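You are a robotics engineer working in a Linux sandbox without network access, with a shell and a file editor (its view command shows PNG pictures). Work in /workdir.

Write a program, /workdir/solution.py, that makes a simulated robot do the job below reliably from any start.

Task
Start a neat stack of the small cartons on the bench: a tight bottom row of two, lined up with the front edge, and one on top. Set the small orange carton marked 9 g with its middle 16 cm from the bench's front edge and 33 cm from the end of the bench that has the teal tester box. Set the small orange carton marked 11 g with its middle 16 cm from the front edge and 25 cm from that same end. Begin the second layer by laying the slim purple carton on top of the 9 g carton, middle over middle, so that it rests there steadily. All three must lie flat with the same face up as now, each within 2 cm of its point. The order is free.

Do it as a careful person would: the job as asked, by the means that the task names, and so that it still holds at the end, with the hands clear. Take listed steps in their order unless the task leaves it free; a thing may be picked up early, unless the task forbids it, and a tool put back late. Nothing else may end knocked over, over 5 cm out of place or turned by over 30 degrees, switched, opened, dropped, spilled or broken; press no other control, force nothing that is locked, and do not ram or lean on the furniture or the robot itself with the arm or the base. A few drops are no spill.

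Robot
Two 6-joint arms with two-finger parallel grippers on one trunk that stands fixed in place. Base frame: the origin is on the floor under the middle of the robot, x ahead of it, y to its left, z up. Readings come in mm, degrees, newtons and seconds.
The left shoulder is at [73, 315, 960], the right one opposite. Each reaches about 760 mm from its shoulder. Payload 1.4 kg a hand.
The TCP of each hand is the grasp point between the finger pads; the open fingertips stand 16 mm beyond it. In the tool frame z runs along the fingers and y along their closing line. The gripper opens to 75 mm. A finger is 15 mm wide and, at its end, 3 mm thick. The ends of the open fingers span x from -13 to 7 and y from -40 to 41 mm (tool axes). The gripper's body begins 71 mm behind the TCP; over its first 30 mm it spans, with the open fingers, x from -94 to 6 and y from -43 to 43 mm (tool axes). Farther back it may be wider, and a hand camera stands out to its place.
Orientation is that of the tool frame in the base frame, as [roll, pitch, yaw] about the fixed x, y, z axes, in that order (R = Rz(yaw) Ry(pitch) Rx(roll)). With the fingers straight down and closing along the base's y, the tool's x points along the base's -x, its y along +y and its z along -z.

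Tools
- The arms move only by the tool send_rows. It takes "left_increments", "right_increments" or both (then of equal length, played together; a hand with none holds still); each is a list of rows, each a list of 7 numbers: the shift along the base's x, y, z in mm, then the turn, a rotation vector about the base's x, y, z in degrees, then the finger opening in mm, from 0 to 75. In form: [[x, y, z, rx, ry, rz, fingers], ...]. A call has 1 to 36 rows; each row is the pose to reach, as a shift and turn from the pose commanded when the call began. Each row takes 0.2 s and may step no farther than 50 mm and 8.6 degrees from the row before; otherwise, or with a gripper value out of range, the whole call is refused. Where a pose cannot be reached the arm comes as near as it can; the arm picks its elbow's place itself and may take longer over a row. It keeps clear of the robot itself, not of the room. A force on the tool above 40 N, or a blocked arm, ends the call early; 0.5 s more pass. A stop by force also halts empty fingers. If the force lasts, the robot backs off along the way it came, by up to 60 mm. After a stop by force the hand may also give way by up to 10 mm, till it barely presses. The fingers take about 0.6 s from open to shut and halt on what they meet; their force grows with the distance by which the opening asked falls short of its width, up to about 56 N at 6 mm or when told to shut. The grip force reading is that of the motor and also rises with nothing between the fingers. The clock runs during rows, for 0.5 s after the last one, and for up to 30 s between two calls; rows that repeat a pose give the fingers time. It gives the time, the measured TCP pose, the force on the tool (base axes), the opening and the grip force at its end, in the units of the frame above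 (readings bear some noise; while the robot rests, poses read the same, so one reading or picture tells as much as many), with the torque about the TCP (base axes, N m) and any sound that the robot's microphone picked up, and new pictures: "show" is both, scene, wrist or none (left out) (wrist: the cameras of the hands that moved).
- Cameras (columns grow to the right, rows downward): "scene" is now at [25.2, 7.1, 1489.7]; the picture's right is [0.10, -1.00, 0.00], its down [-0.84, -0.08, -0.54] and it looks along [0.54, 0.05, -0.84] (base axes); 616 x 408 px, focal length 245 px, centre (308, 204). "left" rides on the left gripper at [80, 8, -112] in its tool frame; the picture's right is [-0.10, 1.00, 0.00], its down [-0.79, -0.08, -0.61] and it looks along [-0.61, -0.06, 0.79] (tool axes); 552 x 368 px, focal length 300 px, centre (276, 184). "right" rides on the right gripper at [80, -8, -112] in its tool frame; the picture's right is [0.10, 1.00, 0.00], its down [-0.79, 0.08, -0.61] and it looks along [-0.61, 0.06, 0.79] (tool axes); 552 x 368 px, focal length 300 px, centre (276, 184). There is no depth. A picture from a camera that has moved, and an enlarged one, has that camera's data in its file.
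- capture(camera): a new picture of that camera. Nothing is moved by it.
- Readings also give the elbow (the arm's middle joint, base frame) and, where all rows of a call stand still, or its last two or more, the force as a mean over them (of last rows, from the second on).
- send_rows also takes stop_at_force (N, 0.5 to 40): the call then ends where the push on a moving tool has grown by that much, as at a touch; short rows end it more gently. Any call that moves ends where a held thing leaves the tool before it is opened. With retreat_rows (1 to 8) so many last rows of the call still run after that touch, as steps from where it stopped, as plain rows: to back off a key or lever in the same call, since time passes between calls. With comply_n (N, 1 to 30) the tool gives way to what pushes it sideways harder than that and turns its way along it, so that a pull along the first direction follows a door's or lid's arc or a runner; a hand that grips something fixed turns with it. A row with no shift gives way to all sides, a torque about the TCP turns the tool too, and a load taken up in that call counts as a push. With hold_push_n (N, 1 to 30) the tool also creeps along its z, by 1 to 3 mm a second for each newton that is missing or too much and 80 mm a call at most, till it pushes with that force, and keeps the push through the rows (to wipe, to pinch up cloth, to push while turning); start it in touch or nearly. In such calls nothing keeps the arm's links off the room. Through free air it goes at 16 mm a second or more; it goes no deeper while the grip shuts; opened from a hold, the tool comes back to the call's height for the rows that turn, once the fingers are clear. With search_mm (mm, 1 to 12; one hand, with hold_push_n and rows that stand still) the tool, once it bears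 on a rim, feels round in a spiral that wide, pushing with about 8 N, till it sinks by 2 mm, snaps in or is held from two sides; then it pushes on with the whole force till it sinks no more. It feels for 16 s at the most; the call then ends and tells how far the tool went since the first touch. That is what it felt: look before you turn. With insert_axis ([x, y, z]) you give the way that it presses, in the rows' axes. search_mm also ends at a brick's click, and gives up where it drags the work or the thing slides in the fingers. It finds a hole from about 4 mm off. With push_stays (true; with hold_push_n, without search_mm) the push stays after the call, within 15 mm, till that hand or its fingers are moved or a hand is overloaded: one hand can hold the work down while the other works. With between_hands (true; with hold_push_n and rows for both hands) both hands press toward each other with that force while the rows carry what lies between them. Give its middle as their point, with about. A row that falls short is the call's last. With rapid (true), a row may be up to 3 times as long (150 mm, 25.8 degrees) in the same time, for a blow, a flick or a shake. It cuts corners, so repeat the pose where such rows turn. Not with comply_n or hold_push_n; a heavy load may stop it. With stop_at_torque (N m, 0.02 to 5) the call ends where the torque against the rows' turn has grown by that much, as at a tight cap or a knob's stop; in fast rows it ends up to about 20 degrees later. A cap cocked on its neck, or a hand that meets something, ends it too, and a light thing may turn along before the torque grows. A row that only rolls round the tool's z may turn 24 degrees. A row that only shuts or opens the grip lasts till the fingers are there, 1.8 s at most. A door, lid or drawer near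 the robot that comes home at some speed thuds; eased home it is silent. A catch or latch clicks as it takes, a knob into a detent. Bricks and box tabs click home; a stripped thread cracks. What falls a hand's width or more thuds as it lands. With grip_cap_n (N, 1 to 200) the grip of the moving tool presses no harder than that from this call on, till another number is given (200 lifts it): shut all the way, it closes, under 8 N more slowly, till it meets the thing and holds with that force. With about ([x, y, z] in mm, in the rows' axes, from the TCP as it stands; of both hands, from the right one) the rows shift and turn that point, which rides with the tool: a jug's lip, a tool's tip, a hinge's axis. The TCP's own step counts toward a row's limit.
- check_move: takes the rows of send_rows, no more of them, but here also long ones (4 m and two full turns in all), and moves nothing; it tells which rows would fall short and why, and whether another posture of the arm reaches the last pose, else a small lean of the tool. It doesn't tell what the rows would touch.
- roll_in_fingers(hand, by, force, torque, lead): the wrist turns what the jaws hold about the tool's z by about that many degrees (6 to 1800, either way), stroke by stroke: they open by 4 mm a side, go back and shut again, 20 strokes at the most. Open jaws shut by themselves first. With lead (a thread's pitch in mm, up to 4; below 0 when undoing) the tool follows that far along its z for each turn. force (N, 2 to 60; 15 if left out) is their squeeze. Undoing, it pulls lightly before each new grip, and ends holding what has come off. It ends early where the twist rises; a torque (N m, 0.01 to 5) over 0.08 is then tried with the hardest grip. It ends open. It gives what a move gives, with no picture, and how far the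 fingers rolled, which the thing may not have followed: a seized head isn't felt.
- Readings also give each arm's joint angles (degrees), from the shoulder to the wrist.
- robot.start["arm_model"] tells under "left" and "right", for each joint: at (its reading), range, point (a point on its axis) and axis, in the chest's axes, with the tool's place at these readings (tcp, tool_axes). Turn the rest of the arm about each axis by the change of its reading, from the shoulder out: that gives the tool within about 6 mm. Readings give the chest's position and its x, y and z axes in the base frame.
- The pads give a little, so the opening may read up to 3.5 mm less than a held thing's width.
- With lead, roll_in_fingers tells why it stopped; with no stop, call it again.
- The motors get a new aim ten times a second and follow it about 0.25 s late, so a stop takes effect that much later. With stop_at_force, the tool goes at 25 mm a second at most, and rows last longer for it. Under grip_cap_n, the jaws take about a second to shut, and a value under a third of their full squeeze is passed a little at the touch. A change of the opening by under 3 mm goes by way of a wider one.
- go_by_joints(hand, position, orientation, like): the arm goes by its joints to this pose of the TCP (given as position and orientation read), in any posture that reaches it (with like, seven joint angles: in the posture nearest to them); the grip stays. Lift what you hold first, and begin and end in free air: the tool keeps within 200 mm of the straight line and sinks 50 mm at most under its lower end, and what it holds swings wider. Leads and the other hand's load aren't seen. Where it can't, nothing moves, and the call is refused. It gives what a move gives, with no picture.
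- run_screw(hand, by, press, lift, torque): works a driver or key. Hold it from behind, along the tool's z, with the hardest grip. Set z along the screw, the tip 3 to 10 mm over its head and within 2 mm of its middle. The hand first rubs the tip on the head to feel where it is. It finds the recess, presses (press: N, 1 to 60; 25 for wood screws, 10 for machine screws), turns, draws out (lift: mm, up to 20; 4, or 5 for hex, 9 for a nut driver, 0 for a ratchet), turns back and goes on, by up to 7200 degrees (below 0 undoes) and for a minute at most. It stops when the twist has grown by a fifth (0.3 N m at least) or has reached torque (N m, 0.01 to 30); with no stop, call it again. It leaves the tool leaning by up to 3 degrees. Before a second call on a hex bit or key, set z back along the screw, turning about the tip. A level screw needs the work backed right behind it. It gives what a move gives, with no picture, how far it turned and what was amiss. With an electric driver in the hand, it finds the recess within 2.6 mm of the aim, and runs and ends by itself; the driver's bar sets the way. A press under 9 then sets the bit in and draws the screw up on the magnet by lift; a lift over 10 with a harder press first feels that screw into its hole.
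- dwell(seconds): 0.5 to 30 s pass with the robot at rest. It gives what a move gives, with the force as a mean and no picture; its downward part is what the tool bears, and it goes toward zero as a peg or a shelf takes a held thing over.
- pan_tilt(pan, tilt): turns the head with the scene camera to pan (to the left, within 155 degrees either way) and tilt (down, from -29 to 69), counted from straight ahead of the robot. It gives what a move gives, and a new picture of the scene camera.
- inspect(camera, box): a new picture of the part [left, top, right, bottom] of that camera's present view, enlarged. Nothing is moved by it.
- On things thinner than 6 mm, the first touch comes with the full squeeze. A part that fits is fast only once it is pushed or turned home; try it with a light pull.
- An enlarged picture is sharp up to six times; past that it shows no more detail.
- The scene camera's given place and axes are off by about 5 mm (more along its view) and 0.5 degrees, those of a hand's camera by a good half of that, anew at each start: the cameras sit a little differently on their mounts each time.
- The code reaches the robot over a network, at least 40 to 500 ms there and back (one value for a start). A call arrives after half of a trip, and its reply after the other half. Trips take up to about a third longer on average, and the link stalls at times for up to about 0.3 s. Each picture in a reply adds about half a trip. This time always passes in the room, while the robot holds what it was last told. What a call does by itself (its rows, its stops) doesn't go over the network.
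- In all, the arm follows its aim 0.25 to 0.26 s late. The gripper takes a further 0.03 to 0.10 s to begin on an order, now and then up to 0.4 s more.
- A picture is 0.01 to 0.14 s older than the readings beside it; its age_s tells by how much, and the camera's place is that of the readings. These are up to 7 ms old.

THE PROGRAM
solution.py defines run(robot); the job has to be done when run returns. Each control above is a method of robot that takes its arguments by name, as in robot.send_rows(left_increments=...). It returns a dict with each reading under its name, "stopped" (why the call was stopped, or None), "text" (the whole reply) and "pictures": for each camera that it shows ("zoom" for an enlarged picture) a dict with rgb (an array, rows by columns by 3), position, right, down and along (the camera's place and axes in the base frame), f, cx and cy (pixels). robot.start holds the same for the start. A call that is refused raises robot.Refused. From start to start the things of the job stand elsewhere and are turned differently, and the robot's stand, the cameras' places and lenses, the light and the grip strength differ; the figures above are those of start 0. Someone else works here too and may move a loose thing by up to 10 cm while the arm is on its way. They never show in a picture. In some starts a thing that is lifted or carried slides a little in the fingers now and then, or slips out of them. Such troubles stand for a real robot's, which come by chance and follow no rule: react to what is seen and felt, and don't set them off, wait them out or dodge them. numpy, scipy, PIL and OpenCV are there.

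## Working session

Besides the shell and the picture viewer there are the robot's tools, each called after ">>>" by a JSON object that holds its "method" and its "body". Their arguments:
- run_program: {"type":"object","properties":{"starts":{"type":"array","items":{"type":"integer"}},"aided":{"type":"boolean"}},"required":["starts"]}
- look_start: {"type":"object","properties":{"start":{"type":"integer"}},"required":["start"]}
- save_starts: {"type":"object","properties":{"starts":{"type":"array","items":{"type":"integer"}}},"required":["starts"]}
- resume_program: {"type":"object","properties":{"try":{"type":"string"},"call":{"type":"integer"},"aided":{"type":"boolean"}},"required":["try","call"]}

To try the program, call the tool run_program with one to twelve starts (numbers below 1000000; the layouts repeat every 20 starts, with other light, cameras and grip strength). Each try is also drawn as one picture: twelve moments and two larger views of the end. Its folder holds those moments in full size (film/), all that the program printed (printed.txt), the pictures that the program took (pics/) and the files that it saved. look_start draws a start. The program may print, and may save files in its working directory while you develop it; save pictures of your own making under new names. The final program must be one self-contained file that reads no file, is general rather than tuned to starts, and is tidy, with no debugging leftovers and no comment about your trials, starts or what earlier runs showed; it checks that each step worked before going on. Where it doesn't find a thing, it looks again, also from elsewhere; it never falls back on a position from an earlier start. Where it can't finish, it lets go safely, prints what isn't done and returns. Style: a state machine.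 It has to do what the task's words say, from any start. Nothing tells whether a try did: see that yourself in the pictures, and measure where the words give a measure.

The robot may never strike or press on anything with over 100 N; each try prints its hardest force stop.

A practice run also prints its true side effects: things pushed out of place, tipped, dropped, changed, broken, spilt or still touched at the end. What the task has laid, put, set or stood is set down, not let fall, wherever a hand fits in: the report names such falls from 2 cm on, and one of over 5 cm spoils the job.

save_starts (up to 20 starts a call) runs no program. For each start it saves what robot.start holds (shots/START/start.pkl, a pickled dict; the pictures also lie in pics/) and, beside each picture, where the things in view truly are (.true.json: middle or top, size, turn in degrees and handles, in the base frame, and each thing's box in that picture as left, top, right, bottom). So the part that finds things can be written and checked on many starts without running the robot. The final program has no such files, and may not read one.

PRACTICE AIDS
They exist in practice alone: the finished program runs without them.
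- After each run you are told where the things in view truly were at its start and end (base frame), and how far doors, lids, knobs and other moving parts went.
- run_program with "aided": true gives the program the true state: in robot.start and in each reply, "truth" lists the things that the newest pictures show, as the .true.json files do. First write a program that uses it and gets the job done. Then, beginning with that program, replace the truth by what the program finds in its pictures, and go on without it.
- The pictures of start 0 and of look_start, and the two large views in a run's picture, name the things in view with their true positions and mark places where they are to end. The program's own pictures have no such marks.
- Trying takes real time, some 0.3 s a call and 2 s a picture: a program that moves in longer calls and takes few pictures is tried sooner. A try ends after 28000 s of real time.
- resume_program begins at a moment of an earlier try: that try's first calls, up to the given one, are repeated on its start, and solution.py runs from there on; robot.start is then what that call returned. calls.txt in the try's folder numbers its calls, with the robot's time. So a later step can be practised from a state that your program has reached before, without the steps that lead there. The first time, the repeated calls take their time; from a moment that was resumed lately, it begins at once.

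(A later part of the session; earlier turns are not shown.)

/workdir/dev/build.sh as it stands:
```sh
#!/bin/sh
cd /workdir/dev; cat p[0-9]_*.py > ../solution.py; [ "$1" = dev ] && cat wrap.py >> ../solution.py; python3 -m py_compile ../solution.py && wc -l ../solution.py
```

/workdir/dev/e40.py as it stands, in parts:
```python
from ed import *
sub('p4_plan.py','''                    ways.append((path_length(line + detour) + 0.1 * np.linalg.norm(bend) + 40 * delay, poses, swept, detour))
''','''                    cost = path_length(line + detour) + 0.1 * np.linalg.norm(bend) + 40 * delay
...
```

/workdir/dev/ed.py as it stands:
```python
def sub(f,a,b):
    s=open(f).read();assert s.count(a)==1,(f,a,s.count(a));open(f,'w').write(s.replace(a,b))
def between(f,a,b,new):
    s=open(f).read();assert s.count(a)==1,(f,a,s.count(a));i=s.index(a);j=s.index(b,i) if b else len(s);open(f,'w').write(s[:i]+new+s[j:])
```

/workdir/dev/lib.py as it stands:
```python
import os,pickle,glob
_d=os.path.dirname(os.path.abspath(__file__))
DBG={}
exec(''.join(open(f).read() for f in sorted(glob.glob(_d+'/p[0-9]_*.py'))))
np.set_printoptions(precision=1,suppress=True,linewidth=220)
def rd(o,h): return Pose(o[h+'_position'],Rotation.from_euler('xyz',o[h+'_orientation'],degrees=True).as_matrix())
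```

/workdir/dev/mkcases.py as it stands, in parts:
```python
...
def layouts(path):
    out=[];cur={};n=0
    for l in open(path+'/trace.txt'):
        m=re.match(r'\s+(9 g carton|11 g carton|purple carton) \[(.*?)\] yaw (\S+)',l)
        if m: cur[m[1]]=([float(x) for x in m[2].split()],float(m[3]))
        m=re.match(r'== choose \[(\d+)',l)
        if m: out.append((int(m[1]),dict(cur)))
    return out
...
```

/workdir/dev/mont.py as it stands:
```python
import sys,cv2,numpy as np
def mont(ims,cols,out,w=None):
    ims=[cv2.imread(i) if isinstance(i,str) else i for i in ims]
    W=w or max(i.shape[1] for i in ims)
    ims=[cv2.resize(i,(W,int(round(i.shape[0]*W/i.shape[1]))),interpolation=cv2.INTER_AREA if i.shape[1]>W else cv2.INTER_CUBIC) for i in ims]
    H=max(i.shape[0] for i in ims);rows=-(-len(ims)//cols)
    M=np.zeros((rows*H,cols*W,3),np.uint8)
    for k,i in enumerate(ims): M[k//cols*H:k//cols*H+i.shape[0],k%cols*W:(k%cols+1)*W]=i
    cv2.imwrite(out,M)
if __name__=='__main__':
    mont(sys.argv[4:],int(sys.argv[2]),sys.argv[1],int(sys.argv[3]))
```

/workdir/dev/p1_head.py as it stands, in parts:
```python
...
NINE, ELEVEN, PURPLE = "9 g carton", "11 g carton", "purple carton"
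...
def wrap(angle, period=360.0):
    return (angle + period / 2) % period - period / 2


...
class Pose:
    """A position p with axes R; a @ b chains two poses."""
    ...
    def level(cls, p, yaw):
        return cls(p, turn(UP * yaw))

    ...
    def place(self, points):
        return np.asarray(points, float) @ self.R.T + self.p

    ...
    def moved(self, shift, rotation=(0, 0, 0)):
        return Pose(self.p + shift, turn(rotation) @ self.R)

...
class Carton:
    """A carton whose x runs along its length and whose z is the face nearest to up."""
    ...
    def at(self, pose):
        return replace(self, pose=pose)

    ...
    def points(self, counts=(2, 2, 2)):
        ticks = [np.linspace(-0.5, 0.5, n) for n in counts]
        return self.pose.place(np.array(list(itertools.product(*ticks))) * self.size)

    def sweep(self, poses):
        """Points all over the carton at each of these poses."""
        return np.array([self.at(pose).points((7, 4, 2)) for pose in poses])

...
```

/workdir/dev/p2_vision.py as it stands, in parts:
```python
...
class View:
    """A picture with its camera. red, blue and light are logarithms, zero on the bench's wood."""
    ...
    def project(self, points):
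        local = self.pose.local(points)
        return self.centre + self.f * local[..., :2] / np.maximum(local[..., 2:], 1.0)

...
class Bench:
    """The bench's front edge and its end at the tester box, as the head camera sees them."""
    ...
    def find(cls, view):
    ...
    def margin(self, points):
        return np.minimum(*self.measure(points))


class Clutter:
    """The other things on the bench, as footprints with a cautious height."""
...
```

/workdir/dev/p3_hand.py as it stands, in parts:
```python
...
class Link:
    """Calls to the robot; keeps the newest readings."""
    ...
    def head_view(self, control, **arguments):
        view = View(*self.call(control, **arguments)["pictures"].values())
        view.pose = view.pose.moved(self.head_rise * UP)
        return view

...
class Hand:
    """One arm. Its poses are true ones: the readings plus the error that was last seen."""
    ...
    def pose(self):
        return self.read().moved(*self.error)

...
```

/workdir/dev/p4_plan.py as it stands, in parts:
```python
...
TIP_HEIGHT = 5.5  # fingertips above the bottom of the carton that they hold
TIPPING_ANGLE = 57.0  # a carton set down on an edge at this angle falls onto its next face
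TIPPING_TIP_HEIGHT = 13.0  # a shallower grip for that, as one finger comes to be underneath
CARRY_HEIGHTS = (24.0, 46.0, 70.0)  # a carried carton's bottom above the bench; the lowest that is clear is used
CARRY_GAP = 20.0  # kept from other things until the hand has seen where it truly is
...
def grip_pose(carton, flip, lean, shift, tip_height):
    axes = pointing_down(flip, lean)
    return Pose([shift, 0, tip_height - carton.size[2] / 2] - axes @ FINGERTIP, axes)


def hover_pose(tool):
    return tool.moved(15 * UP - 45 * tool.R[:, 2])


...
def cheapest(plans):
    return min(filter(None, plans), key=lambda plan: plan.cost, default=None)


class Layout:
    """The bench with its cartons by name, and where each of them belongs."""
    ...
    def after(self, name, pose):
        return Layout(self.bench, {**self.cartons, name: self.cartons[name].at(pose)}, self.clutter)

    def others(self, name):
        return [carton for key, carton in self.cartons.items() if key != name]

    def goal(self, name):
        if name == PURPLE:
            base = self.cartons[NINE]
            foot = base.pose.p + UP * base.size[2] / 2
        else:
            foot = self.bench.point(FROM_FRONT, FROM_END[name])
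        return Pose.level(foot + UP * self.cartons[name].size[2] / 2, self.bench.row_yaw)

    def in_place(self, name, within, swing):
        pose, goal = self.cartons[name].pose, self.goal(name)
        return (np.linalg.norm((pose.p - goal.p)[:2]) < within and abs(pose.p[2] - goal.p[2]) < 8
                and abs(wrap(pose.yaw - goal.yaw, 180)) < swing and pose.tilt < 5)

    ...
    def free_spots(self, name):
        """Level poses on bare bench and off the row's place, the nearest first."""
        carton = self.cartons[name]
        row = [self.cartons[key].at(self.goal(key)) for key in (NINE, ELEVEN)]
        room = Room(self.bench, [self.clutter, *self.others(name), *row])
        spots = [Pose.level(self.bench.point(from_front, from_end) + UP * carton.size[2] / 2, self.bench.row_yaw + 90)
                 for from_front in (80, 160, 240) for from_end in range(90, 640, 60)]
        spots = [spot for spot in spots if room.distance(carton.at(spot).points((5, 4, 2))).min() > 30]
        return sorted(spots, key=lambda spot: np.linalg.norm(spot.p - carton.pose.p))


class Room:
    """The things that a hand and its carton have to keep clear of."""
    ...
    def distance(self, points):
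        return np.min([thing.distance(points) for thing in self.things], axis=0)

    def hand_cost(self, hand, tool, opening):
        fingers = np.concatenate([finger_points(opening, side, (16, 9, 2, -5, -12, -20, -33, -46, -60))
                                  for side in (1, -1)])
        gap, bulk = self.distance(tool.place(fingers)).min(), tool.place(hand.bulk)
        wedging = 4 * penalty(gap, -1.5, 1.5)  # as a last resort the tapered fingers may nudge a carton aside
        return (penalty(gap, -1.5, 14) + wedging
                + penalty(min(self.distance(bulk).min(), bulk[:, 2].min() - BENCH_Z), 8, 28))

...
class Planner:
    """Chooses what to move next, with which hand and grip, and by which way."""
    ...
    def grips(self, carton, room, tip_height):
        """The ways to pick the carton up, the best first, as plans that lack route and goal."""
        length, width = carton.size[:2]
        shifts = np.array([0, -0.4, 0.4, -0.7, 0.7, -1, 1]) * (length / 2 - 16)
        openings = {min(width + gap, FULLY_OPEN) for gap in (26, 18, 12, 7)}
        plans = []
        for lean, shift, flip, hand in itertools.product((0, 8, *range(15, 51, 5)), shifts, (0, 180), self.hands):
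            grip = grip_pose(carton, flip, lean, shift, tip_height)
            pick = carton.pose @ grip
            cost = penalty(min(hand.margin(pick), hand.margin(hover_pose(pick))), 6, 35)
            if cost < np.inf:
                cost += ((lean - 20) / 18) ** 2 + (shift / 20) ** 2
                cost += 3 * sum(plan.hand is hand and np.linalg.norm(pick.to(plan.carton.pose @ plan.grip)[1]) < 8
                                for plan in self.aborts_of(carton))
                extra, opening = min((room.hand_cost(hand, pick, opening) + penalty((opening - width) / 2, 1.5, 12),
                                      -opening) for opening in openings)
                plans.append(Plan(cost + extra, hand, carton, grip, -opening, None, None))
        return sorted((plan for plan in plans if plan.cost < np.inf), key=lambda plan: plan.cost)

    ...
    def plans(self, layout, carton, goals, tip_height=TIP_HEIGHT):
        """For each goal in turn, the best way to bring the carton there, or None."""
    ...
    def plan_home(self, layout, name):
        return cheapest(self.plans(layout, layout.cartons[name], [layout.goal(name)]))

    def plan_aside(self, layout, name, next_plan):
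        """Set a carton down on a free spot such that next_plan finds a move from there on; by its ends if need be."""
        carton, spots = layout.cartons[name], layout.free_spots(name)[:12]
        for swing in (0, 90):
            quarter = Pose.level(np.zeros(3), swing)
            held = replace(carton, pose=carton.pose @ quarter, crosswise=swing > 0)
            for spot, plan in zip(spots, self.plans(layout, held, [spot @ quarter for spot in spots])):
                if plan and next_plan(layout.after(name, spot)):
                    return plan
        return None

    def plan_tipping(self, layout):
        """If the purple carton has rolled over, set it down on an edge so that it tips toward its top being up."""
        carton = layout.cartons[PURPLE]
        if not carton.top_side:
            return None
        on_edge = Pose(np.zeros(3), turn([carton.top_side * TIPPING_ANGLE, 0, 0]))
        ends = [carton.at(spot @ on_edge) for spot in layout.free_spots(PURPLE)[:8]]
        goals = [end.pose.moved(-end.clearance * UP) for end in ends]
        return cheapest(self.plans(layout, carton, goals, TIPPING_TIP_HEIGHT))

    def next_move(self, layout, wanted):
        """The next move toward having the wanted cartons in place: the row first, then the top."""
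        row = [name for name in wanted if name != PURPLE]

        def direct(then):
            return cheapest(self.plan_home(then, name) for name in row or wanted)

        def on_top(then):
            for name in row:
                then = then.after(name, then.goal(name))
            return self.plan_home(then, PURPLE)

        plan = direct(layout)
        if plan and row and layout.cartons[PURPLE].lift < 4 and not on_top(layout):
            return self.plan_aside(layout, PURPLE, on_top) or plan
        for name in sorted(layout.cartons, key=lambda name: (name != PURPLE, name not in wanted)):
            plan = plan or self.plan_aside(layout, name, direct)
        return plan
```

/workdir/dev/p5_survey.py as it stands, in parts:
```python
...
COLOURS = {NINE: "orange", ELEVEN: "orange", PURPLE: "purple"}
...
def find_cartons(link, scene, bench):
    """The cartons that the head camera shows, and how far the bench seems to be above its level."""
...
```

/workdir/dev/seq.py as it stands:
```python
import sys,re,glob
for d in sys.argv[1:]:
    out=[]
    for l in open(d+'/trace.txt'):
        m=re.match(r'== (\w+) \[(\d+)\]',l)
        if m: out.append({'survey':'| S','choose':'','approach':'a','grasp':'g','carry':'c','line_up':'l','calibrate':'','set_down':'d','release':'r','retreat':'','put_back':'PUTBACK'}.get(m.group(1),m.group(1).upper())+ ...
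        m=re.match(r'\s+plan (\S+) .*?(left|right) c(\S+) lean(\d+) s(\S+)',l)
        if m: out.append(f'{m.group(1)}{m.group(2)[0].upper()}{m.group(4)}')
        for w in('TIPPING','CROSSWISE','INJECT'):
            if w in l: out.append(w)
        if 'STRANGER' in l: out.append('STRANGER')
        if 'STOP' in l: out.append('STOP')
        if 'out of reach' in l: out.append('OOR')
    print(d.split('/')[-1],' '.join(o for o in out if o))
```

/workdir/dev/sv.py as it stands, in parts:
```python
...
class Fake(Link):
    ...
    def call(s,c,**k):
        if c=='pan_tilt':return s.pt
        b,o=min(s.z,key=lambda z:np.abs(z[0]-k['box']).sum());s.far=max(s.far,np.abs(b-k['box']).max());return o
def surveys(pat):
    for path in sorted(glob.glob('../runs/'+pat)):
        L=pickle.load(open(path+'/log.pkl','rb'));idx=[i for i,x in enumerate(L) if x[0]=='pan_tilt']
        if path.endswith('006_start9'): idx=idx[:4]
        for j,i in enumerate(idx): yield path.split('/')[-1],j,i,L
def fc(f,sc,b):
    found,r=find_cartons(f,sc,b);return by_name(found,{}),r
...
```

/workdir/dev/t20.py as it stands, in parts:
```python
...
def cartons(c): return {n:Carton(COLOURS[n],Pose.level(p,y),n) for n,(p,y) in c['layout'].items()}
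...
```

```bash
cd /workdir/dev; nproc; cat > mklay.py <<'E'
from sv import *
out={}
for path in sorted(glob.glob('../runs/01[46]_start*')+glob.glob('../runs/015_start*')):
    n=int(path.split('start')[1])%20
    if n in out: continue
    L=pickle.load(open(path+'/log.pkl','rb'));idx=[i for i,x in enumerate(L) if x[0]=='pan_tilt']
    i=idx[0];f=Fake(L,i,0);sc=f.head_view('pan_tilt');b=Bench.find(sc);rise=-find_cartons(f,sc,b)[1]
    f=Fake(L,i,rise);sc=f.head_view('pan_tilt');b=Bench.find(sc);C,r=fc(f,sc,b)
    st={k:v for k,v in L[0][2].items() if k!='truth'}
    out[n]=(Layout(b,C,Clutter(sc,b,C.values())),st)
    print(n,[ (c.pose.p[:2].round()) for c in C.values()][-1],end=';')
pickle.dump(out,open('/workdir/dev/layouts.pkl','wb'))
E
python3 mklay.py; cat > t41.py <<'E'
from lib import *
import types
LY=pickle.load(open('layouts.pkl','rb'))
L,s=LY[8];link=Link(types.SimpleNamespace(start=s));hands=[Hand(link,h) for h in('left','right')]
print();print(L.cartons[PURPLE].pose.p,L.goal(NINE).p)
r=hands[1].reach;print(r.upper,r.fore,r.last,r.wrist,r.zeros,r.shoulder_out,r.base,r.limits,r.roll_limit);print(hands[1].bulk[:18].min(0),hands[1].bulk[:18].max(0))
L=L.after(PURPLE,L.cartons[PURPLE].pose.moved([22,53,0],[0,0,-3]))
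c=L.cartons[PURPLE]
for name,LL in(('free',L),('row',L.after(NINE,L.goal(NINE)).after(ELEVEN,L.goal(ELEVEN)))):
    room=Room(LL.bench,[LL.clutter,*LL.others(PURPLE)]);print(name)
    for lean in(35,40,45,50,55):
      for sh in(-27,-19):
        for h in hands[1:]:
            pick=c.pose@grip_pose(c,0,lean,sh,TIP_HEIGHT);b=pick.place(h.bulk)
            print(' ',lean,sh,h.name,'margin %.0f %.0f'%(h.margin(pick),h.margin(hover_pose(pick))),'bulk z %.0f gap %.0f'%(b[:,2].min()-800,room.distance(b).min()),'cost %.1f'%room.hand_cost(h,pick,41))
    P=Planner(hands);print(len(P.grips(c,room,TIP_HEIGHT)),P.plan_home(LL,PURPLE) is not None,[p is not None for p in P.plans(LL,c,LL.free_spots(PURPLE)[:12])])
E
python3 t41.py
```

```text
2
0 [602.  67.];1 [ 636. -121.];2 [ 549. -148.];3 [ 519. -148.];4 [556. -50.];5 [572. -56.];6 [ 542. -173.];7 [503. -12.];8 [670. -94.];9 [ 583. -141.];10 [556. -17.];11 [561. -98.];12 [603. -94.];13 [ 425. -192.];14 [630.  -8.];15 [585. -22.];16 [616.  -0.];17 [ 471. -234.];18 [513. -99.];19 [568. -66.];
[670.3 -94.2 811.5] [518.9  64.6 811. ]
263.96827523905205 252.32316596190051 74.03022693678149 [ -44.     0.  -166.3] [ 90.   13.8 -13.8] 19.990499341917417 [  59.9 -300.   960.1] [[-88. 118.]
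 [  2. 175.]
 [-88.  88.]] 118.0
[  69.9  -21.1 -136.6] [ 103.3    3.9 -104.9]
free
  35 -27 right margin -35 -25 bulk z 57 gap 54 cost 0.0
  35 -19 right margin -42 -31 bulk z 57 gap 56 cost 0.0
  40 -27 right margin -16 -2 bulk z 45 gap 46 cost 0.0
  40 -19 right margin -23 -8 bulk z 45 gap 47 cost 0.0
  45 -27 right margin 3 21 bulk z 33 gap 40 cost 0.0
  45 -19 right margin -4 14 bulk z 33 gap 40 cost 0.0
  50 -27 right margin 21 42 bulk z 20 gap 38 cost 0.6
  50 -19 right margin 14 36 bulk z 20 gap 37 cost 0.6
  55 -27 right margin 38 63 bulk z 6 gap 38 cost inf
  55 -19 right margin 31 56 bulk z 6 gap 37 cost inf
3 True [True, True, False, False, False, False, False, False, False]
row
  35 -27 right margin -35 -25 bulk z 57 gap 35 cost 0.0
  35 -19 right margin -42 -31 bulk z 57 gap 35 cost 0.0
  40 -27 right margin -16 -2 bulk z 45 gap 23 cost 0.2
  40 -19 right margin -23 -8 bulk z 45 gap 23 cost 0.2
  45 -27 right margin 3 21 bulk z 33 gap 11 cost 3.0
  45 -19 right margin -4 14 bulk z 33 gap 11 cost 3.0
  50 -27 right margin 21 42 bulk z 20 gap -2 cost inf
  50 -19 right margin 14 36 bulk z 20 gap -2 cost inf
  55 -27 right margin 38 63 bulk z 6 gap -8 cost inf
  55 -19 right margin 31 56 bulk z 6 gap -8 cost inf
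0 False [False, False, False, False, False, False, False, False, False, False, False, False]
```

```bash
cd /workdir/dev; cat > t42.py <<'E'
from lib import *
import types,sys,time,multiprocessing as mp
cv2.setNumThreads(1)
LY=pickle.load(open('layouts.pkl','rb'))
def step(P,L):
    w=[n for n in COLOURS if not L.in_place(n,8,5)]
    if not w: return 'done'
    return P.next_move(L,w)
def apply(L,p):
    g=p.goal@Pose.level(np.zeros(3),-90) if p.carton.crosswise else p.goal
    return L.after(p.carton.name,g)
def play(P,L,most=9):
    seq=[]
    for k in range(most):
        p=step(P,L)
        if p=='done': return True,seq
        if p is None: return False,seq+['NONE']
        home=np.linalg.norm(p.goal.p-L.goal(p.carton.name).p)<5
        seq.append(p.carton.name[:2].strip()+p.hand.name[0].upper()+'%.0f'%np.degrees(np.arccos(-p.grip.R[2,2]))+('' if home else '~'))
        L=apply(L,p)
    return False,seq+['LOOP']
def job(a):
    n,names=a
    L,s=LY[n];link=Link(types.SimpleNamespace(start=s));hands=[Hand(link,h) for h in('left','right')];P=Planner(hands);out=[]
    while True:
        p=step(P,L)
        if p=='done' or p is None: break
        nm=p.carton.name
        if nm[:2].strip() in names:
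            c=L.cartons[nm];room=Room(L.bench,[L.clutter,*L.others(nm)])
            for k,ang in enumerate(range(0,360,30)):
              for d in ((60,100) if nm==PURPLE and abs(wrap(ang))<=90 else ((60,100)[k%2],)):
                v=d*np.array([np.cos(np.radians(ang)),np.sin(np.radians(ang)),0])
                poses=[c.pose.moved(v*t) for t in(.25,.5,.75,1)]
                if room.distance(c.sweep(poses)).min()<3 or L.bench.margin(c.at(poses[-1]).points()).min()<5: continue
                t0=time.time();ok,seq=play(P,L.after(nm,poses[-1]))
                out.append((n,nm,ang,d,ok,seq,poses[-1].p[:2],min(np.linalg.norm((poses[-1].p-h.reach.base)[:2]) for h in hands),time.time()-t0))
        L=apply(L,p)
    return out
if __name__=='__main__':
    names=sys.argv[1].split(',');ns=[int(x) for x in sys.argv[2].split(',')] if len(sys.argv)>2 else range(20)
    with mp.Pool(2) as pool: R=sum(pool.map(job,[(n,names) for n in ns],1),[])
    pickle.dump(R,open('/tmp/stress_%s.pkl'%sys.argv[1],'wb'))
    print(len(R),'cases',sum(not r[4] for r in R),'fail',sum(r[4] and any('~' in s for s in r[5]) for r in R),'with aside; slowest %.0f s'%max(r[8] for r in R))
    for r in R:
        if not r[4]: print(r[0],r[1][:2],r[2],r[3],r[6].round(),'r%.0f'%r[7],' '.join(r[5][:4]),r[5][-1])
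E
export OMP_NUM_THREADS=1 OPENBLAS_NUM_THREADS=1; time python3 t42.py pu
```

```text
278 cases 5 fail 5 with aside; slowest 32 s
8 pu 30 100 [757. -44.] r743 NONE NONE
8 pu 60 100 [720.  -8.] r722 NONE NONE
14 pu 0 60 [690.  -8.] r694 NONE NONE
14 pu 0 100 [730.  -8.] r731 NONE NONE
14 pu 30 100 [716.  42.] r705 NONE NONE
real	5m40.898s
user	11m7.679s
sys	0m1.070s
```

```bash
cd /workdir/dev; sed -n '315,331p' ../runs/017_start1008/calls.txt | tr '\n' ';'; python3 - <<'E'
import glob,cv2,json,numpy as np,pickle
from mont import mont
fs=sorted(glob.glob('../runs/017_start1008/pics/*.png'))
# find the short stretch between two scene pictures
idx=[i for i,f in enumerate(fs) if f.endswith('scene.png')]
for a,b in zip(idx,idx[1:]): print(fs[a][-13:-10],b-a,end='; ')
print()
short=[(a,b) for a,b in zip(idx,idx[1:]) if b-a<10 and a>40]
a,b=short[-1];print([f[-14:] for f in fs[a:b+1]])
ims=[cv2.imread(f) for f in fs[a:b+1] if 'zoom' not in f]
mont(ims,3,'/tmp/m.png',460)
for f in fs[a:b]:
    if 'right' in f: print(json.load(open(f[:-3]+'json')))
R=pickle.load(open('/tmp/stress_pu.pkl','rb'))
for r in R:
    if r[4] and any('~' in s for s in r[5]): print(r[0],r[2],r[3],r[6].round(),'r%.0f'%r[7],r[5])
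E
```

```text
315 622.0 s pan_tilt;316 623.0 s inspect;317 624.9 s inspect;318 625.5 s inspect;319 628.2 s inspect;320 633.9 s send_rows;321 634.1 s capture;322 635.5 s send_rows;323 635.7 s capture;324 639.5 s send_rows;325 639.7 s capture;326 641.1 s send_rows;327 641.4 s capture;328 643.8 s send_rows;329 648.2 s send_rows;330 649.5 s pan_tilt;331 650.5 s inspect;000 1; 003 13; 040 13; 076 7; 089 12; 121 12; 151 12; 182 12; 211 12; 240 12; 267 12; 295 12; 322 12; 350 9; 365 12; 393 12; 421 12; 450 14; 483 12; 511 12; 540 12; 
['/350_scene.png', 's/351_zoom.png', 's/352_zoom.png', 's/353_zoom.png', 's/354_zoom.png', 's/356_left.png', 's/358_left.png', 's/360_left.png', 's/362_left.png', '/365_scene.png']
8 60 60 [700. -42.] r690 ['11R35~', 'puR50~', '11R35', 'puL30']
8 90 100 [670.   6.] r677 ['11R35~', 'puR50~', '11R35', 'puL30']
14 30 60 [682.  22.] r681 ['9L30~', 'puL50~', '9L30', 'puR40']
16 0 60 [676.  -0.] r686 ['11R35~', 'puL50~', '11R35', 'puL25']
16 30 100 [703.  50.] r690 ['9L25~', 'puL50~', '9L25', 'puR45']
```

View /tmp/m.png

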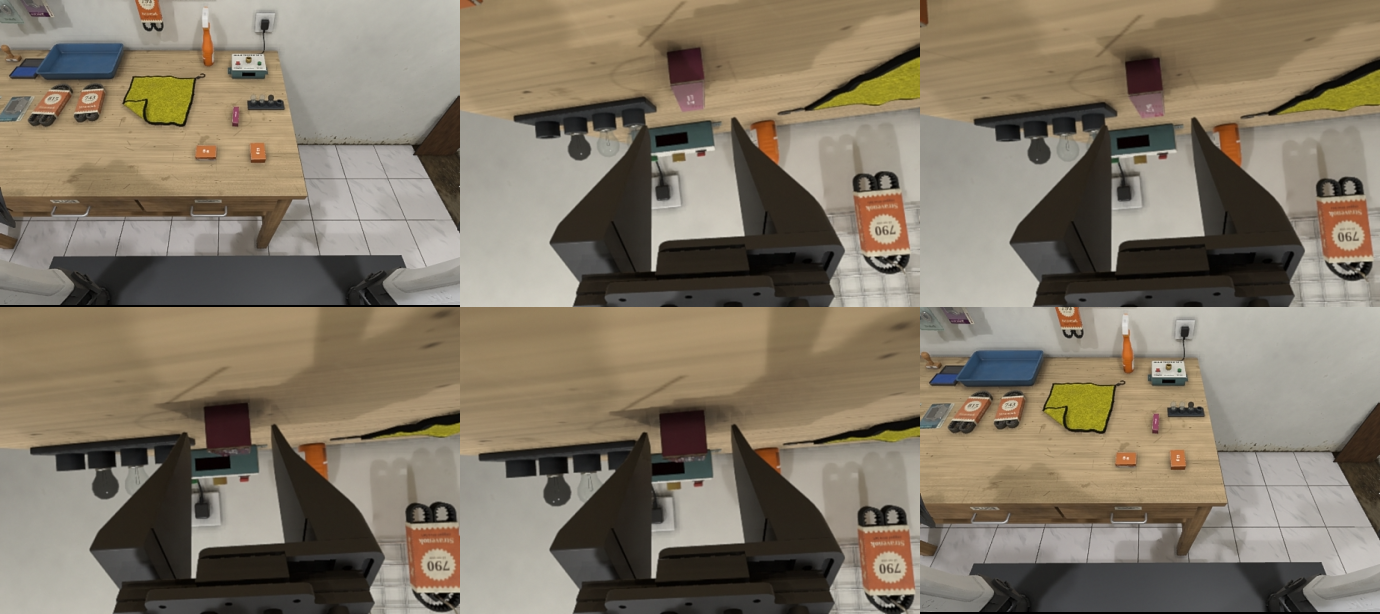

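```bash
cd /workdir/dev; cat > e42.py <<'E'
from ed import *
between('p4_plan.py','''    def next_move(self, layout, wanted):''',None,'''    def next_move(self, layout, wanted):
        """The next move toward having the wanted cartons in place: the row first, then the top."""
        row = [name for name in wanted if name != PURPLE]

        def direct(then):
            return cheapest(self.plan_home(then, name) for name in row or wanted)

        def on_top(then):
            for name in (NINE, ELEVEN):
                then = then.after(name, layout.goal(name) if name in row else layout.cartons[name].pose)
            return self.plan_home(then, PURPLE)

        def fetch_top(then):
            return self.plan_aside(then, PURPLE, on_top)

        plan = direct(layout)
        if plan and row and layout.cartons[PURPLE].lift < 4 and not on_top(layout):
            return fetch_top(layout) or plan
        for name in sorted(layout.cartons, key=lambda name: (name != PURPLE, name not in wanted)):
            plan = plan or self.plan_aside(layout, name, direct if row or name == PURPLE else fetch_top)
        return plan


''')
sub('p4_plan.py','for from_front in (80, 160, 240) for','for from_front in (80, 160, 225, 275) for')
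E
PYTHONPATH=. python3 e42.py; cat > resume.py <<'E'

# ======== practice: resume support
_run2=run
def run(robot):
    if 'arm_model' not in robot.start or 'left' not in robot.start['pictures']:
        s=_pk.load(open('/workdir/shots/%d/start.pkl'%_RS,'rb'))
        r=dict(robot.start)
        for k in s:
            r.setdefault(k,s[k])
        pics={}
        for h in('left','right'): pics[h]=robot.capture(camera=h)['pictures'][h]
        r['pictures']=pics
        class R:
            start=r
            def __getattr__(self,k): return getattr(robot,k)
        return _run2(R())
    _run2(robot)
E
./build.sh dev; echo "_RS=1008" >> ../solution.py; cat resume.py >> ../solution.py
```

```text
1572 ../solution.py
```

>>> {"method": "save_starts", "body": {"starts": [1008]}}

```text
shots/1008: start.pkl, pics/000_scene.true.json, pics/000_right.true.json, pics/000_left.true.json
```

>>> {"method": "resume_program", "body": {"try": "runs/017_start1008", "call": 315, "aided": true}}

```text
start 1008: the program ran to its end; ended at 782 s after 93 calls; force stops 0; side effects: none; picture: runs/019_start1008/film.png
truly, at the start (base frame, mm): 9 g roller box middle [512.0, 162.0, 811.0], turned 180.0 degrees; bench top top [750.0, 550.0, 800.0], turned 180.0 degrees; 11 g roller box middle [472.0, -103.0, 811.0], turned 180.0 degrees; 12 mm spark plug box middle [658.0, -81.0, 811.0], turned 180.0 degrees; plugs drawer middle [543.0, 550.0, 679.0], slid to 0.0 (shut 0.0, open 330.0); sundries drawer middle [543.0, 68.0, 679.0], slid to 0.0 (shut 0.0, open 330.0)
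truly, at the end (base frame, mm): 9 g roller box middle [508.0, 77.0, 811.0], turned 90.0 degrees; bench top top [750.0, 550.0, 800.0], turned 180.0 degrees; 11 g roller box middle [511.0, -1.0, 811.0], turned -90.0 degrees; 12 mm spark plug box middle [505.0, 78.0, 833.0], turned -89.0 degrees
truly, parts that move: plugs drawer slides from 0 (shut) to 330 (open) mm: 0 at the start, 0 to 0 on the way, 0 at the end; sundries drawer slides from 0 (shut) to 330 (open) mm: 0 at the start, 0 to 0 on the way, 0 at the end; tester power switch turns from -12 (shut) to 12 (open) degrees: -12 at the start, -12 to -12 on the way, -12 at the end; test button slides from 0 (shut) to 4 (open) mm: -0 at the start, -0 to -0 on the way, -0 at the end
Done: the three cartons are stacked.
```

```bash
cd /workdir/dev; python3 seq.py ../runs/019_start1008; awk '/== choose/{n++} n==1' ../runs/019_start1008/trace.txt | cut -c1-210 | head -48
```

```text
019_start1008 | S0 purpleR50 a g c l d r | S26 11R30 a g c l d r | S54 purpleR45 a g c l d r | S86
== choose [4]
    plan purple carton right c7.6 lean50 s-27 o49.0 h24 stop[0. 0.] bend[0. 0.] goal[619.7 -36.9 811.5] 0
== approach [5]
    [6] t632.9 r n22 d[ 435.5  499.8 -128.2  -15.   -50.    27.    49. ] -> p[604.2 -21.  874.6] F[-5.5 -3.9  0.6] w48.9 g0.0  
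        miss [-2.6 -1.4  1.5 -0.4  0.3 -0. ]
      [7] fit purple q0.99 d[  6.4 -11.4  -1.1   1.5   0.4  -1.8] at[682.3 -35.3 810.4] yaw-5.3 tilt1.5 TRUE [680.0, -28.0, 811.0] 177.0 0
    [8] t634.8 r n3 d[ 9.6 -9.4 -9.9  2.2  0.2 -2.  49. ] -> p[616.2 -30.1 866.1] F[-6.5 -3.5  0.7] w48.9 g0.0  
        miss [ 2.1  0.1  1.1  0.3 -0.1  0.2]
      [9] fit purple q1.00 d[ 0.7  0.2 -0.8 -0.  -0.4 -0.3] at[676.6 -23.6 810.7] yaw-3.8 tilt0.4 TRUE [680.0, -28.0, 811.0] 177.0 0
== grasp [9]
    [10] t638.4 r n5 d[ 31.5  -3.8 -46.7  -0.9   0.2  -0.   49. ] -> p[648.7 -32.2 819.8] F[-6.1 -3.5  0.2] w48.9 g0.0  
        miss [-0.2 -0.4 -0.  -0.   0.1  0.4]
      [11] fit purple q0.97 d[ 3.6  1.1 -1.8 -0.7  3.4 -0.5] at[679.5 -22.8 809.7] yaw-4.1 tilt3.5 TRUE [680.0, -28.0, 811.0] 177.0 0
    [12] t641.2 r n2 d[ 0.  0.  0.  0.  0. -0.  0.] -> p[650.3 -31.4 820.8] F[-6.9 -4.   1.1] w22.7 g24.6  
    error [-11.9   8.6   0.8  -0.8  -3.5   2.5] held [675.9 -24.1 811.5] yaw -2.3 tilt 1.0
    TRUE [680.0, -32.0, 812.0] 178.0 0
== carry [12]
    [13] t642.8 r n4 d[-1.6  3.4 24.5 -1.2  0.3 -1.   0. ] -> p[648.3 -32.2 837.2] F[-2.1 -1.5 -1. ] w22.7 g24.6  
        miss [-2.1 -2.1 -7.6 -0.5  1.   0.1]
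      [14] fit purple q0.83 d[ 0.3 -3.7  0.8 -0.1 -0.9  0. ] at[674.  -29.7 828.1] yaw-3.4 tilt0.5 TRUE [679.0, -36.0, 827.0] 177.0 2
    [15] t647.3 r n16 d[-56.2  -8.   13.1   1.   -0.2   4.6   0. ] -> p[590.  -42.8 840.5] F[ 5.   3.5 -1.5] w22.6 g25.3  
        miss [-3.7 -1.1 -4.1 -0.8  0.9  0.4]
== line_up [15]
      [16] fit purple q0.74 d[-5.4 -0.2 -0.4 -0.   2.  -0. ] at[610.4 -38.1 830.4] yaw0.4 tilt3.0 TRUE [621.0, -44.0, 830.0] -180.0 2
      grain 0.80 d[ 7.4 -1.9 -1.7  0.1  2.5 -0.7]
    [17] t651.2 r n11 d[ -2.9  -1.5 -26.5  -1.1  -3.8  -0.    0. ] -> p[591.  -39.2 833.7] F[0.5 0.2 1.6] w22.6 g24.4  
        miss [-0.4  0.4  2.  -0.   0.   0.4]
== set_down [17]
      [18] fit purple q0.83 d[ 3.6  0.1 -0.   0.  -0.7  0. ] at[622.9 -36.2 823.4] yaw0.4 tilt0.7 TRUE [623.0, -41.0, 827.0] -179.0 3
      grain 0.00 d[ 0.2  0.5  1.1  0.2  0.2 -0.1]
    [19] t652.9 r n2 d[-3.   0.9 12.5  0.9 -0.5 -0.5  0. ] -> p[584.9 -41.6 827.1] F[ 4.   1.5 -2. ] w22.6 g24.5  
        miss [-1.  -1.9 -3.1 -0.6  0.1 -0.1]
    [20] t654.0 r n2 d[ 2.5  4.9  6.2  1.2 -0.2  0.5  0. ] -> p[584.6 -38.7 829.8] F[ 2.3  0.8 -4.4] w22.6 g24.2  
        miss [-1.3  1.  -0.4  0.2  0.2  0.5]
    [21] t655.9 r n3 d[ -1.2  -3.3 -22.4  -1.    0.9  -0.6   0. ] -> p[585.5 -38.7 823. ] F[-5.6 -2.4  0.8] w22.6 g24.5  
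        miss [-0.4  1.   0.8 -0.   0.1 -0. ]
    [22] t657.4 r n3 d[ -2.9  -4.4 -13.   -0.8   0.6   0.4   0. ] -> p[587.1 -39.6 819.8] F[-0.7  0.1  2.7] w22.6 g24.8  
        miss [ 1.2  0.1  4.6  0.2 -0.4  0.1]
      [23] fit purple q0.75 d[ 0.1  0.1 -0.2 -0.   0.5  0. ] at[619.1 -36.6 809.2] yaw0.1 tilt0.3 TRUE [618.0, -39.0, 814.0] -179.0 3
      grain 0.00 d[0. 0. 0. 0. 0. 0.]
    error [-4.5  6.7 -0.9 -0.7 -1.1  1.9] held [619.1 -36.6 809.2] yaw 0.1 tilt 0.3
    TRUE [618.0, -39.0, 814.0] -179.0 3
== release [23]
    [24] t659.0 r n2 d[ 1.   0.6  5.5  0.2 -0.3 -0.   0. ] -> p[587.3 -39.8 820. ] F[-1.3 -0.3  0.4] w22.6 g23.8  
        miss [ 0.2 -0.2 -0.5 -0.  -0.1 -0.1]
    [25] t660.4 r n2 d[ 0.  0.  0. -0. -0.  0. 37.] -> p[587.1 -39.4 820. ] F[-1.3 -1.8  1.5] w36.6 g0.1  
== retreat [25]
    [26] t662.6 r n7 d[-37.8   0.1  82.5   0.3  -0.5  -0.1  37. ] -> p[550.6 -39.9 893.2] F[ 3.5  2.  -1. ] w36.6 g0.0  
```

```bash
cd /workdir/dev; cat > e43.py <<'E'
from ed import *
sub('p4_plan.py','''TIPPING_ANGLE = 57.0  # a carton set down on an edge at this angle falls onto its next face
TIPPING_TIP_HEIGHT = 13.0  # a shallower grip for that, as one finger comes to be underneath
''','''SHALLOW_TIP_HEIGHT = 13.0  # leaves room under the hand, to lean it for a far carton or to tip a carton over
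TIPPING_ANGLE = 57.0  # a carton set down on an edge at this angle falls onto its next face
''')
sub('p4_plan.py','goals, TIPPING_TIP_HEIGHT))','goals, SHALLOW_TIP_HEIGHT))')
sub('p4_plan.py','*range(15, 51, 5)','*range(15, 56, 5)')
between('p4_plan.py','''    def plan_aside(self''','''    def plan_tipping(''','''    def plan_aside(self, layout, name, next_plan):
        """Set a carton down on a free spot such that next_plan finds a move from there on.

        If the usual grip cannot do that, the carton is taken by its ends, or with a shallow grip.
        """
        carton, spots = layout.cartons[name], layout.free_spots(name)[:12]
        for swing, tip_height in ((0, TIP_HEIGHT), (90, TIP_HEIGHT), (0, SHALLOW_TIP_HEIGHT)):
            quarter = Pose.level(np.zeros(3), swing)
            held = replace(carton, pose=carton.pose @ quarter, crosswise=swing > 0)
            for spot, plan in zip(spots, self.plans(layout, held, [spot @ quarter for spot in spots], tip_height)):
                if plan and next_plan(layout.after(name, spot)):
                    return plan
        return None

''')
E
PYTHONPATH=. python3 e43.py; awk 'length>120' p[0-9]_*.py; export OMP_NUM_THREADS=1 OPENBLAS_NUM_THREADS=1; time python3 t42.py pu 0,1,8,12,14,15,16; python3 - <<'E'
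import pickle
for r in pickle.load(open('/tmp/stress_pu.pkl','rb')):
    if r[4] and any('~' in s for s in r[5]): print(r[0],r[2],r[3],r[6].round(),'r%.0f'%r[7],r[5],'%.0fs'%r[8])
E
```

```text
88 cases 3 fail 7 with aside; slowest 98 s
8 pu 30 100 [757. -44.] r743 NONE NONE
8 pu 60 100 [720.  -8.] r722 NONE NONE
14 pu 0 100 [730.  -8.] r731 NONE NONE
8 60 60 [700. -42.] r690 ['11R35~', 'puR50~', '11R35', 'puR45'] 8s
8 90 100 [670.   6.] r677 ['11R35~', 'puR50~', '11R35', 'puL45'] 10s
14 0 60 [690.  -8.] r694 ['9L30~', 'puL55~', '9L30', 'puR40'] 36s
14 30 60 [682.  22.] r681 ['9L30~', 'puL50~', '9L30', 'puL40'] 98s
14 30 100 [716.  42.] r705 ['9L30~', 'puL55~', '9L30', 'puL40'] 34s
16 0 60 [676.  -0.] r686 ['11R35~', 'puL50~', '11R35', 'puL45'] 6s
16 30 100 [703.  50.] r690 ['9L25~', 'puL50~', '9L25', 'puL40'] 34s
real	4m50.950s
user	8m20.842s
sys	0m6.889s
```

```bash
cd /workdir/dev; export OMP_NUM_THREADS=1 OPENBLAS_NUM_THREADS=1; time python3 t42.py 9,11 > /tmp/stress_or.txt; cat /tmp/stress_or.txt
```

```text
Still running in the background as job /tmp/bash_jobs.1000/fcb22a6831b2 (pid 6819).
```

```bash
cat /tmp/stress_or.txt; python3 - <<'E'
import pickle
for r in pickle.load(open('/tmp/stress_9,11.pkl','rb')):
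    if r[4] and any('~' in s for s in r[5]): print(r[0],r[1][:2],r[2],r[3],r[6].round(),'r%.0f'%r[7],r[5],'%.0fs'%r[8])
E
```

```text
421 cases 0 fail 2 with aside; slowest 11 s
5 11 30 100 [565. -98.] r544 ['9L20', '11R45~', '11R25', 'puR30'] 9s
11 11 30 100 [ 539. -140.] r506 ['9L25', 'puR40~', '11R20', 'puR35'] 8s
```

```bash
cd /workdir/dev; cat > force.py <<'E'

# ======== practice: force a far grip, stop after two moves
_gr=Planner.grips
def _grips(self,carton,room,tip):
    g=_gr(self,carton,room,tip)
    if carton.name==PURPLE and carton.pose.p[0]>655 and not carton.crosswise:
        g=[p for p in g if p.hand.name in _HANDS and np.degrees(np.arccos(-p.grip.R[2,2]))>_LEAN-1]
    return g
Planner.grips=_grips
MOST_MOVES=2
E
./build.sh dev; printf "_RS=1008;_HANDS=['left'];_LEAN=50\n" >> ../solution.py; cat force.py resume.py >> ../solution.py
```

```text
1575 ../solution.py
```

>>> {"method": "resume_program", "body": {"try": "runs/017_start1008", "call": 315, "aided": true}}

```text
start 1008: the program ran to its end; ended at 672 s after 28 calls; force stops 0; side effects: none; picture: runs/020_start1008/film.png
truly, at the start (base frame, mm): 9 g roller box middle [512.0, 162.0, 811.0], turned 180.0 degrees; bench top top [750.0, 550.0, 800.0], turned 180.0 degrees; 11 g roller box middle [472.0, -103.0, 811.0], turned 180.0 degrees; 12 mm spark plug box middle [658.0, -81.0, 811.0], turned 180.0 degrees; plugs drawer middle [543.0, 550.0, 679.0], slid to 0.0 (shut 0.0, open 330.0); sundries drawer middle [543.0, 68.0, 679.0], slid to 0.0 (shut 0.0, open 330.0)
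truly, at the end (base frame, mm): 9 g roller box middle [508.0, 77.0, 811.0], turned 90.0 degrees; bench top top [750.0, 550.0, 800.0], turned 180.0 degrees; 11 g roller box middle [508.0, -101.0, 811.0], turned -180.0 degrees; 12 mm spark plug box middle [680.0, -28.0, 811.0], turned 177.0 degrees
truly, parts that move: plugs drawer slides from 0 (shut) to 330 (open) mm: 0 at the start, 0 to 0 on the way, 0 at the end; sundries drawer slides from 0 (shut) to 330 (open) mm: 0 at the start, 0 to 0 on the way, 0 at the end; tester power switch turns from -12 (shut) to 12 (open) degrees: -12 at the start, -12 to -12 on the way, -12 at the end; test button slides from 0 (shut) to 4 (open) mm: -0 at the start, -0 to -0 on the way, -0 at the end
The purple carton could not be gripped where it was seen; looking again.
The purple carton could not be gripped where it was seen; looking again.
Not done: the 11 g carton is not set in its place; the purple carton is not set in its place.
```

```bash
cd /workdir/dev; R=$(ls -d ../runs/*_start1008 | tail -1); python3 seq.py $R; awk '/== choose/{n++} n==1' $R/trace.txt | grep -v "^        miss" | cut -c1-190 | head -24
```

```text
020_start1008 | S0 | S4 purpleL55 a ABORT | S12 purpleL55 a ABORT | S21
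== choose [8]
    plan purple carton left c11.5 lean55 s-27 o49.0 h24 stop[0. 0.] bend[0. 0.] goal[621.3 -38.  811.5] 0
== approach [9]
    [10] t638.4 l n22 d[ 437.7 -519.3 -128.6   17.1  -52.6  -32.1   49. ] -> p[607.6 -22.3 880.7] F[-7.6  5.   1.1] w48.8 g0.1  
      [11] fit purple q0.31 d[  7.6 -25.9   5.6  -0.6  -3.7  -9.3] at[686.8 -49.9 817.1] yaw-12.6 tilt3.8 TRUE [680.0, -28.0, 811.0] 177.0 0
== abort [11]
== retreat [11]
    [12] t641.3 l n8 d[-42.4   1.8  81.2  -0.6  -0.7   0.6  49. ] -> p[569.6 -20.2 949.9] F[ 5.3 -3.3  0.2] w48.8 g0.0  
== survey [12]
    [13] t645.5 l n17 d[-398.3  531.3   44.   -12.3   55.8   30.    75. ] -> p[169.9 511.5 999.5] F[-1.7 -4.9 -3. ] w75.0 g0.0  
      [15] fit purple q0.99 d[ 0. -0.  0.  0. -0.  0.] at[679.3 -24.  811.5] yaw-3.3 tilt0.0
      [16] fit orange q0.95 d[ 0. -0.  0. -0. -0. -0.] at[505.2 -98.1 811. ] yaw0.1 tilt0.0
      [17] fit orange q0.95 d[-0. -0. -0. -0.  0. -0.] at[505.3  82.1 811. ] yaw-90.5 tilt0.0
    rise -0.7
    11 g carton [505.2 -98.1 811. ] yaw 0.1 tilt 0.0 side 0 off [ -1.2 -99.8   0. ]
    9 g carton [505.3  82.1 811. ] yaw -90.5 tilt 0.0 side 0 off [-1.   0.4  0. ]
    purple carton [679.3 -24.  811.5] yaw -3.3 tilt 0.0 side 0 off [ 174.  -106.1  -22. ]
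```

```bash
cd /workdir/dev; cat > t43.py <<'E'
from lib import *
from mont import mont
import sys
def draw(img,v,c,col):
    P=v.project(c.points())
    for a in range(8):
        for b in(1,2,4):
            if not a&b: cv2.line(img,tuple(np.round(P[a]*16).astype(int)),tuple(np.round(P[a+b]*16).astype(int)),col,1,cv2.LINE_AA,4)
ims=[]
for run in sys.argv[1:]:
    L=pickle.load(open(f'../runs/{run}/log.pkl','rb'));X=pickle.load(open(f'../runs/{run}/ctx.pkl','rb'))
    for x in X:
        if x['state'] in('approach','grasp') and x['name']==PURPLE:
            pic=list(L[x['n']][2]['pictures'].values())[0];v=View(pic);v.pose=Pose(*x['cam']);img=np.ascontiguousarray(pic['rgb'][...,::-1])
            draw(img,v,Carton('purple',Pose(*x['start'])),(255,255,0));draw(img,v,Carton('purple',Pose(*x['fit'])),(0,255,0));ims.append(img[:250,100:450]);print(x['n'],x['state'],round(x['q'],2),x['cam'][0])
mont(ims[:6],3,'/tmp/m.png',460)
E
python3 t43.py 020_start1008
```

```text
11 approach 0.31 [472.1  -6.9 876.8]
20 approach 0.34 [474.6  -6.2 877.4]
```

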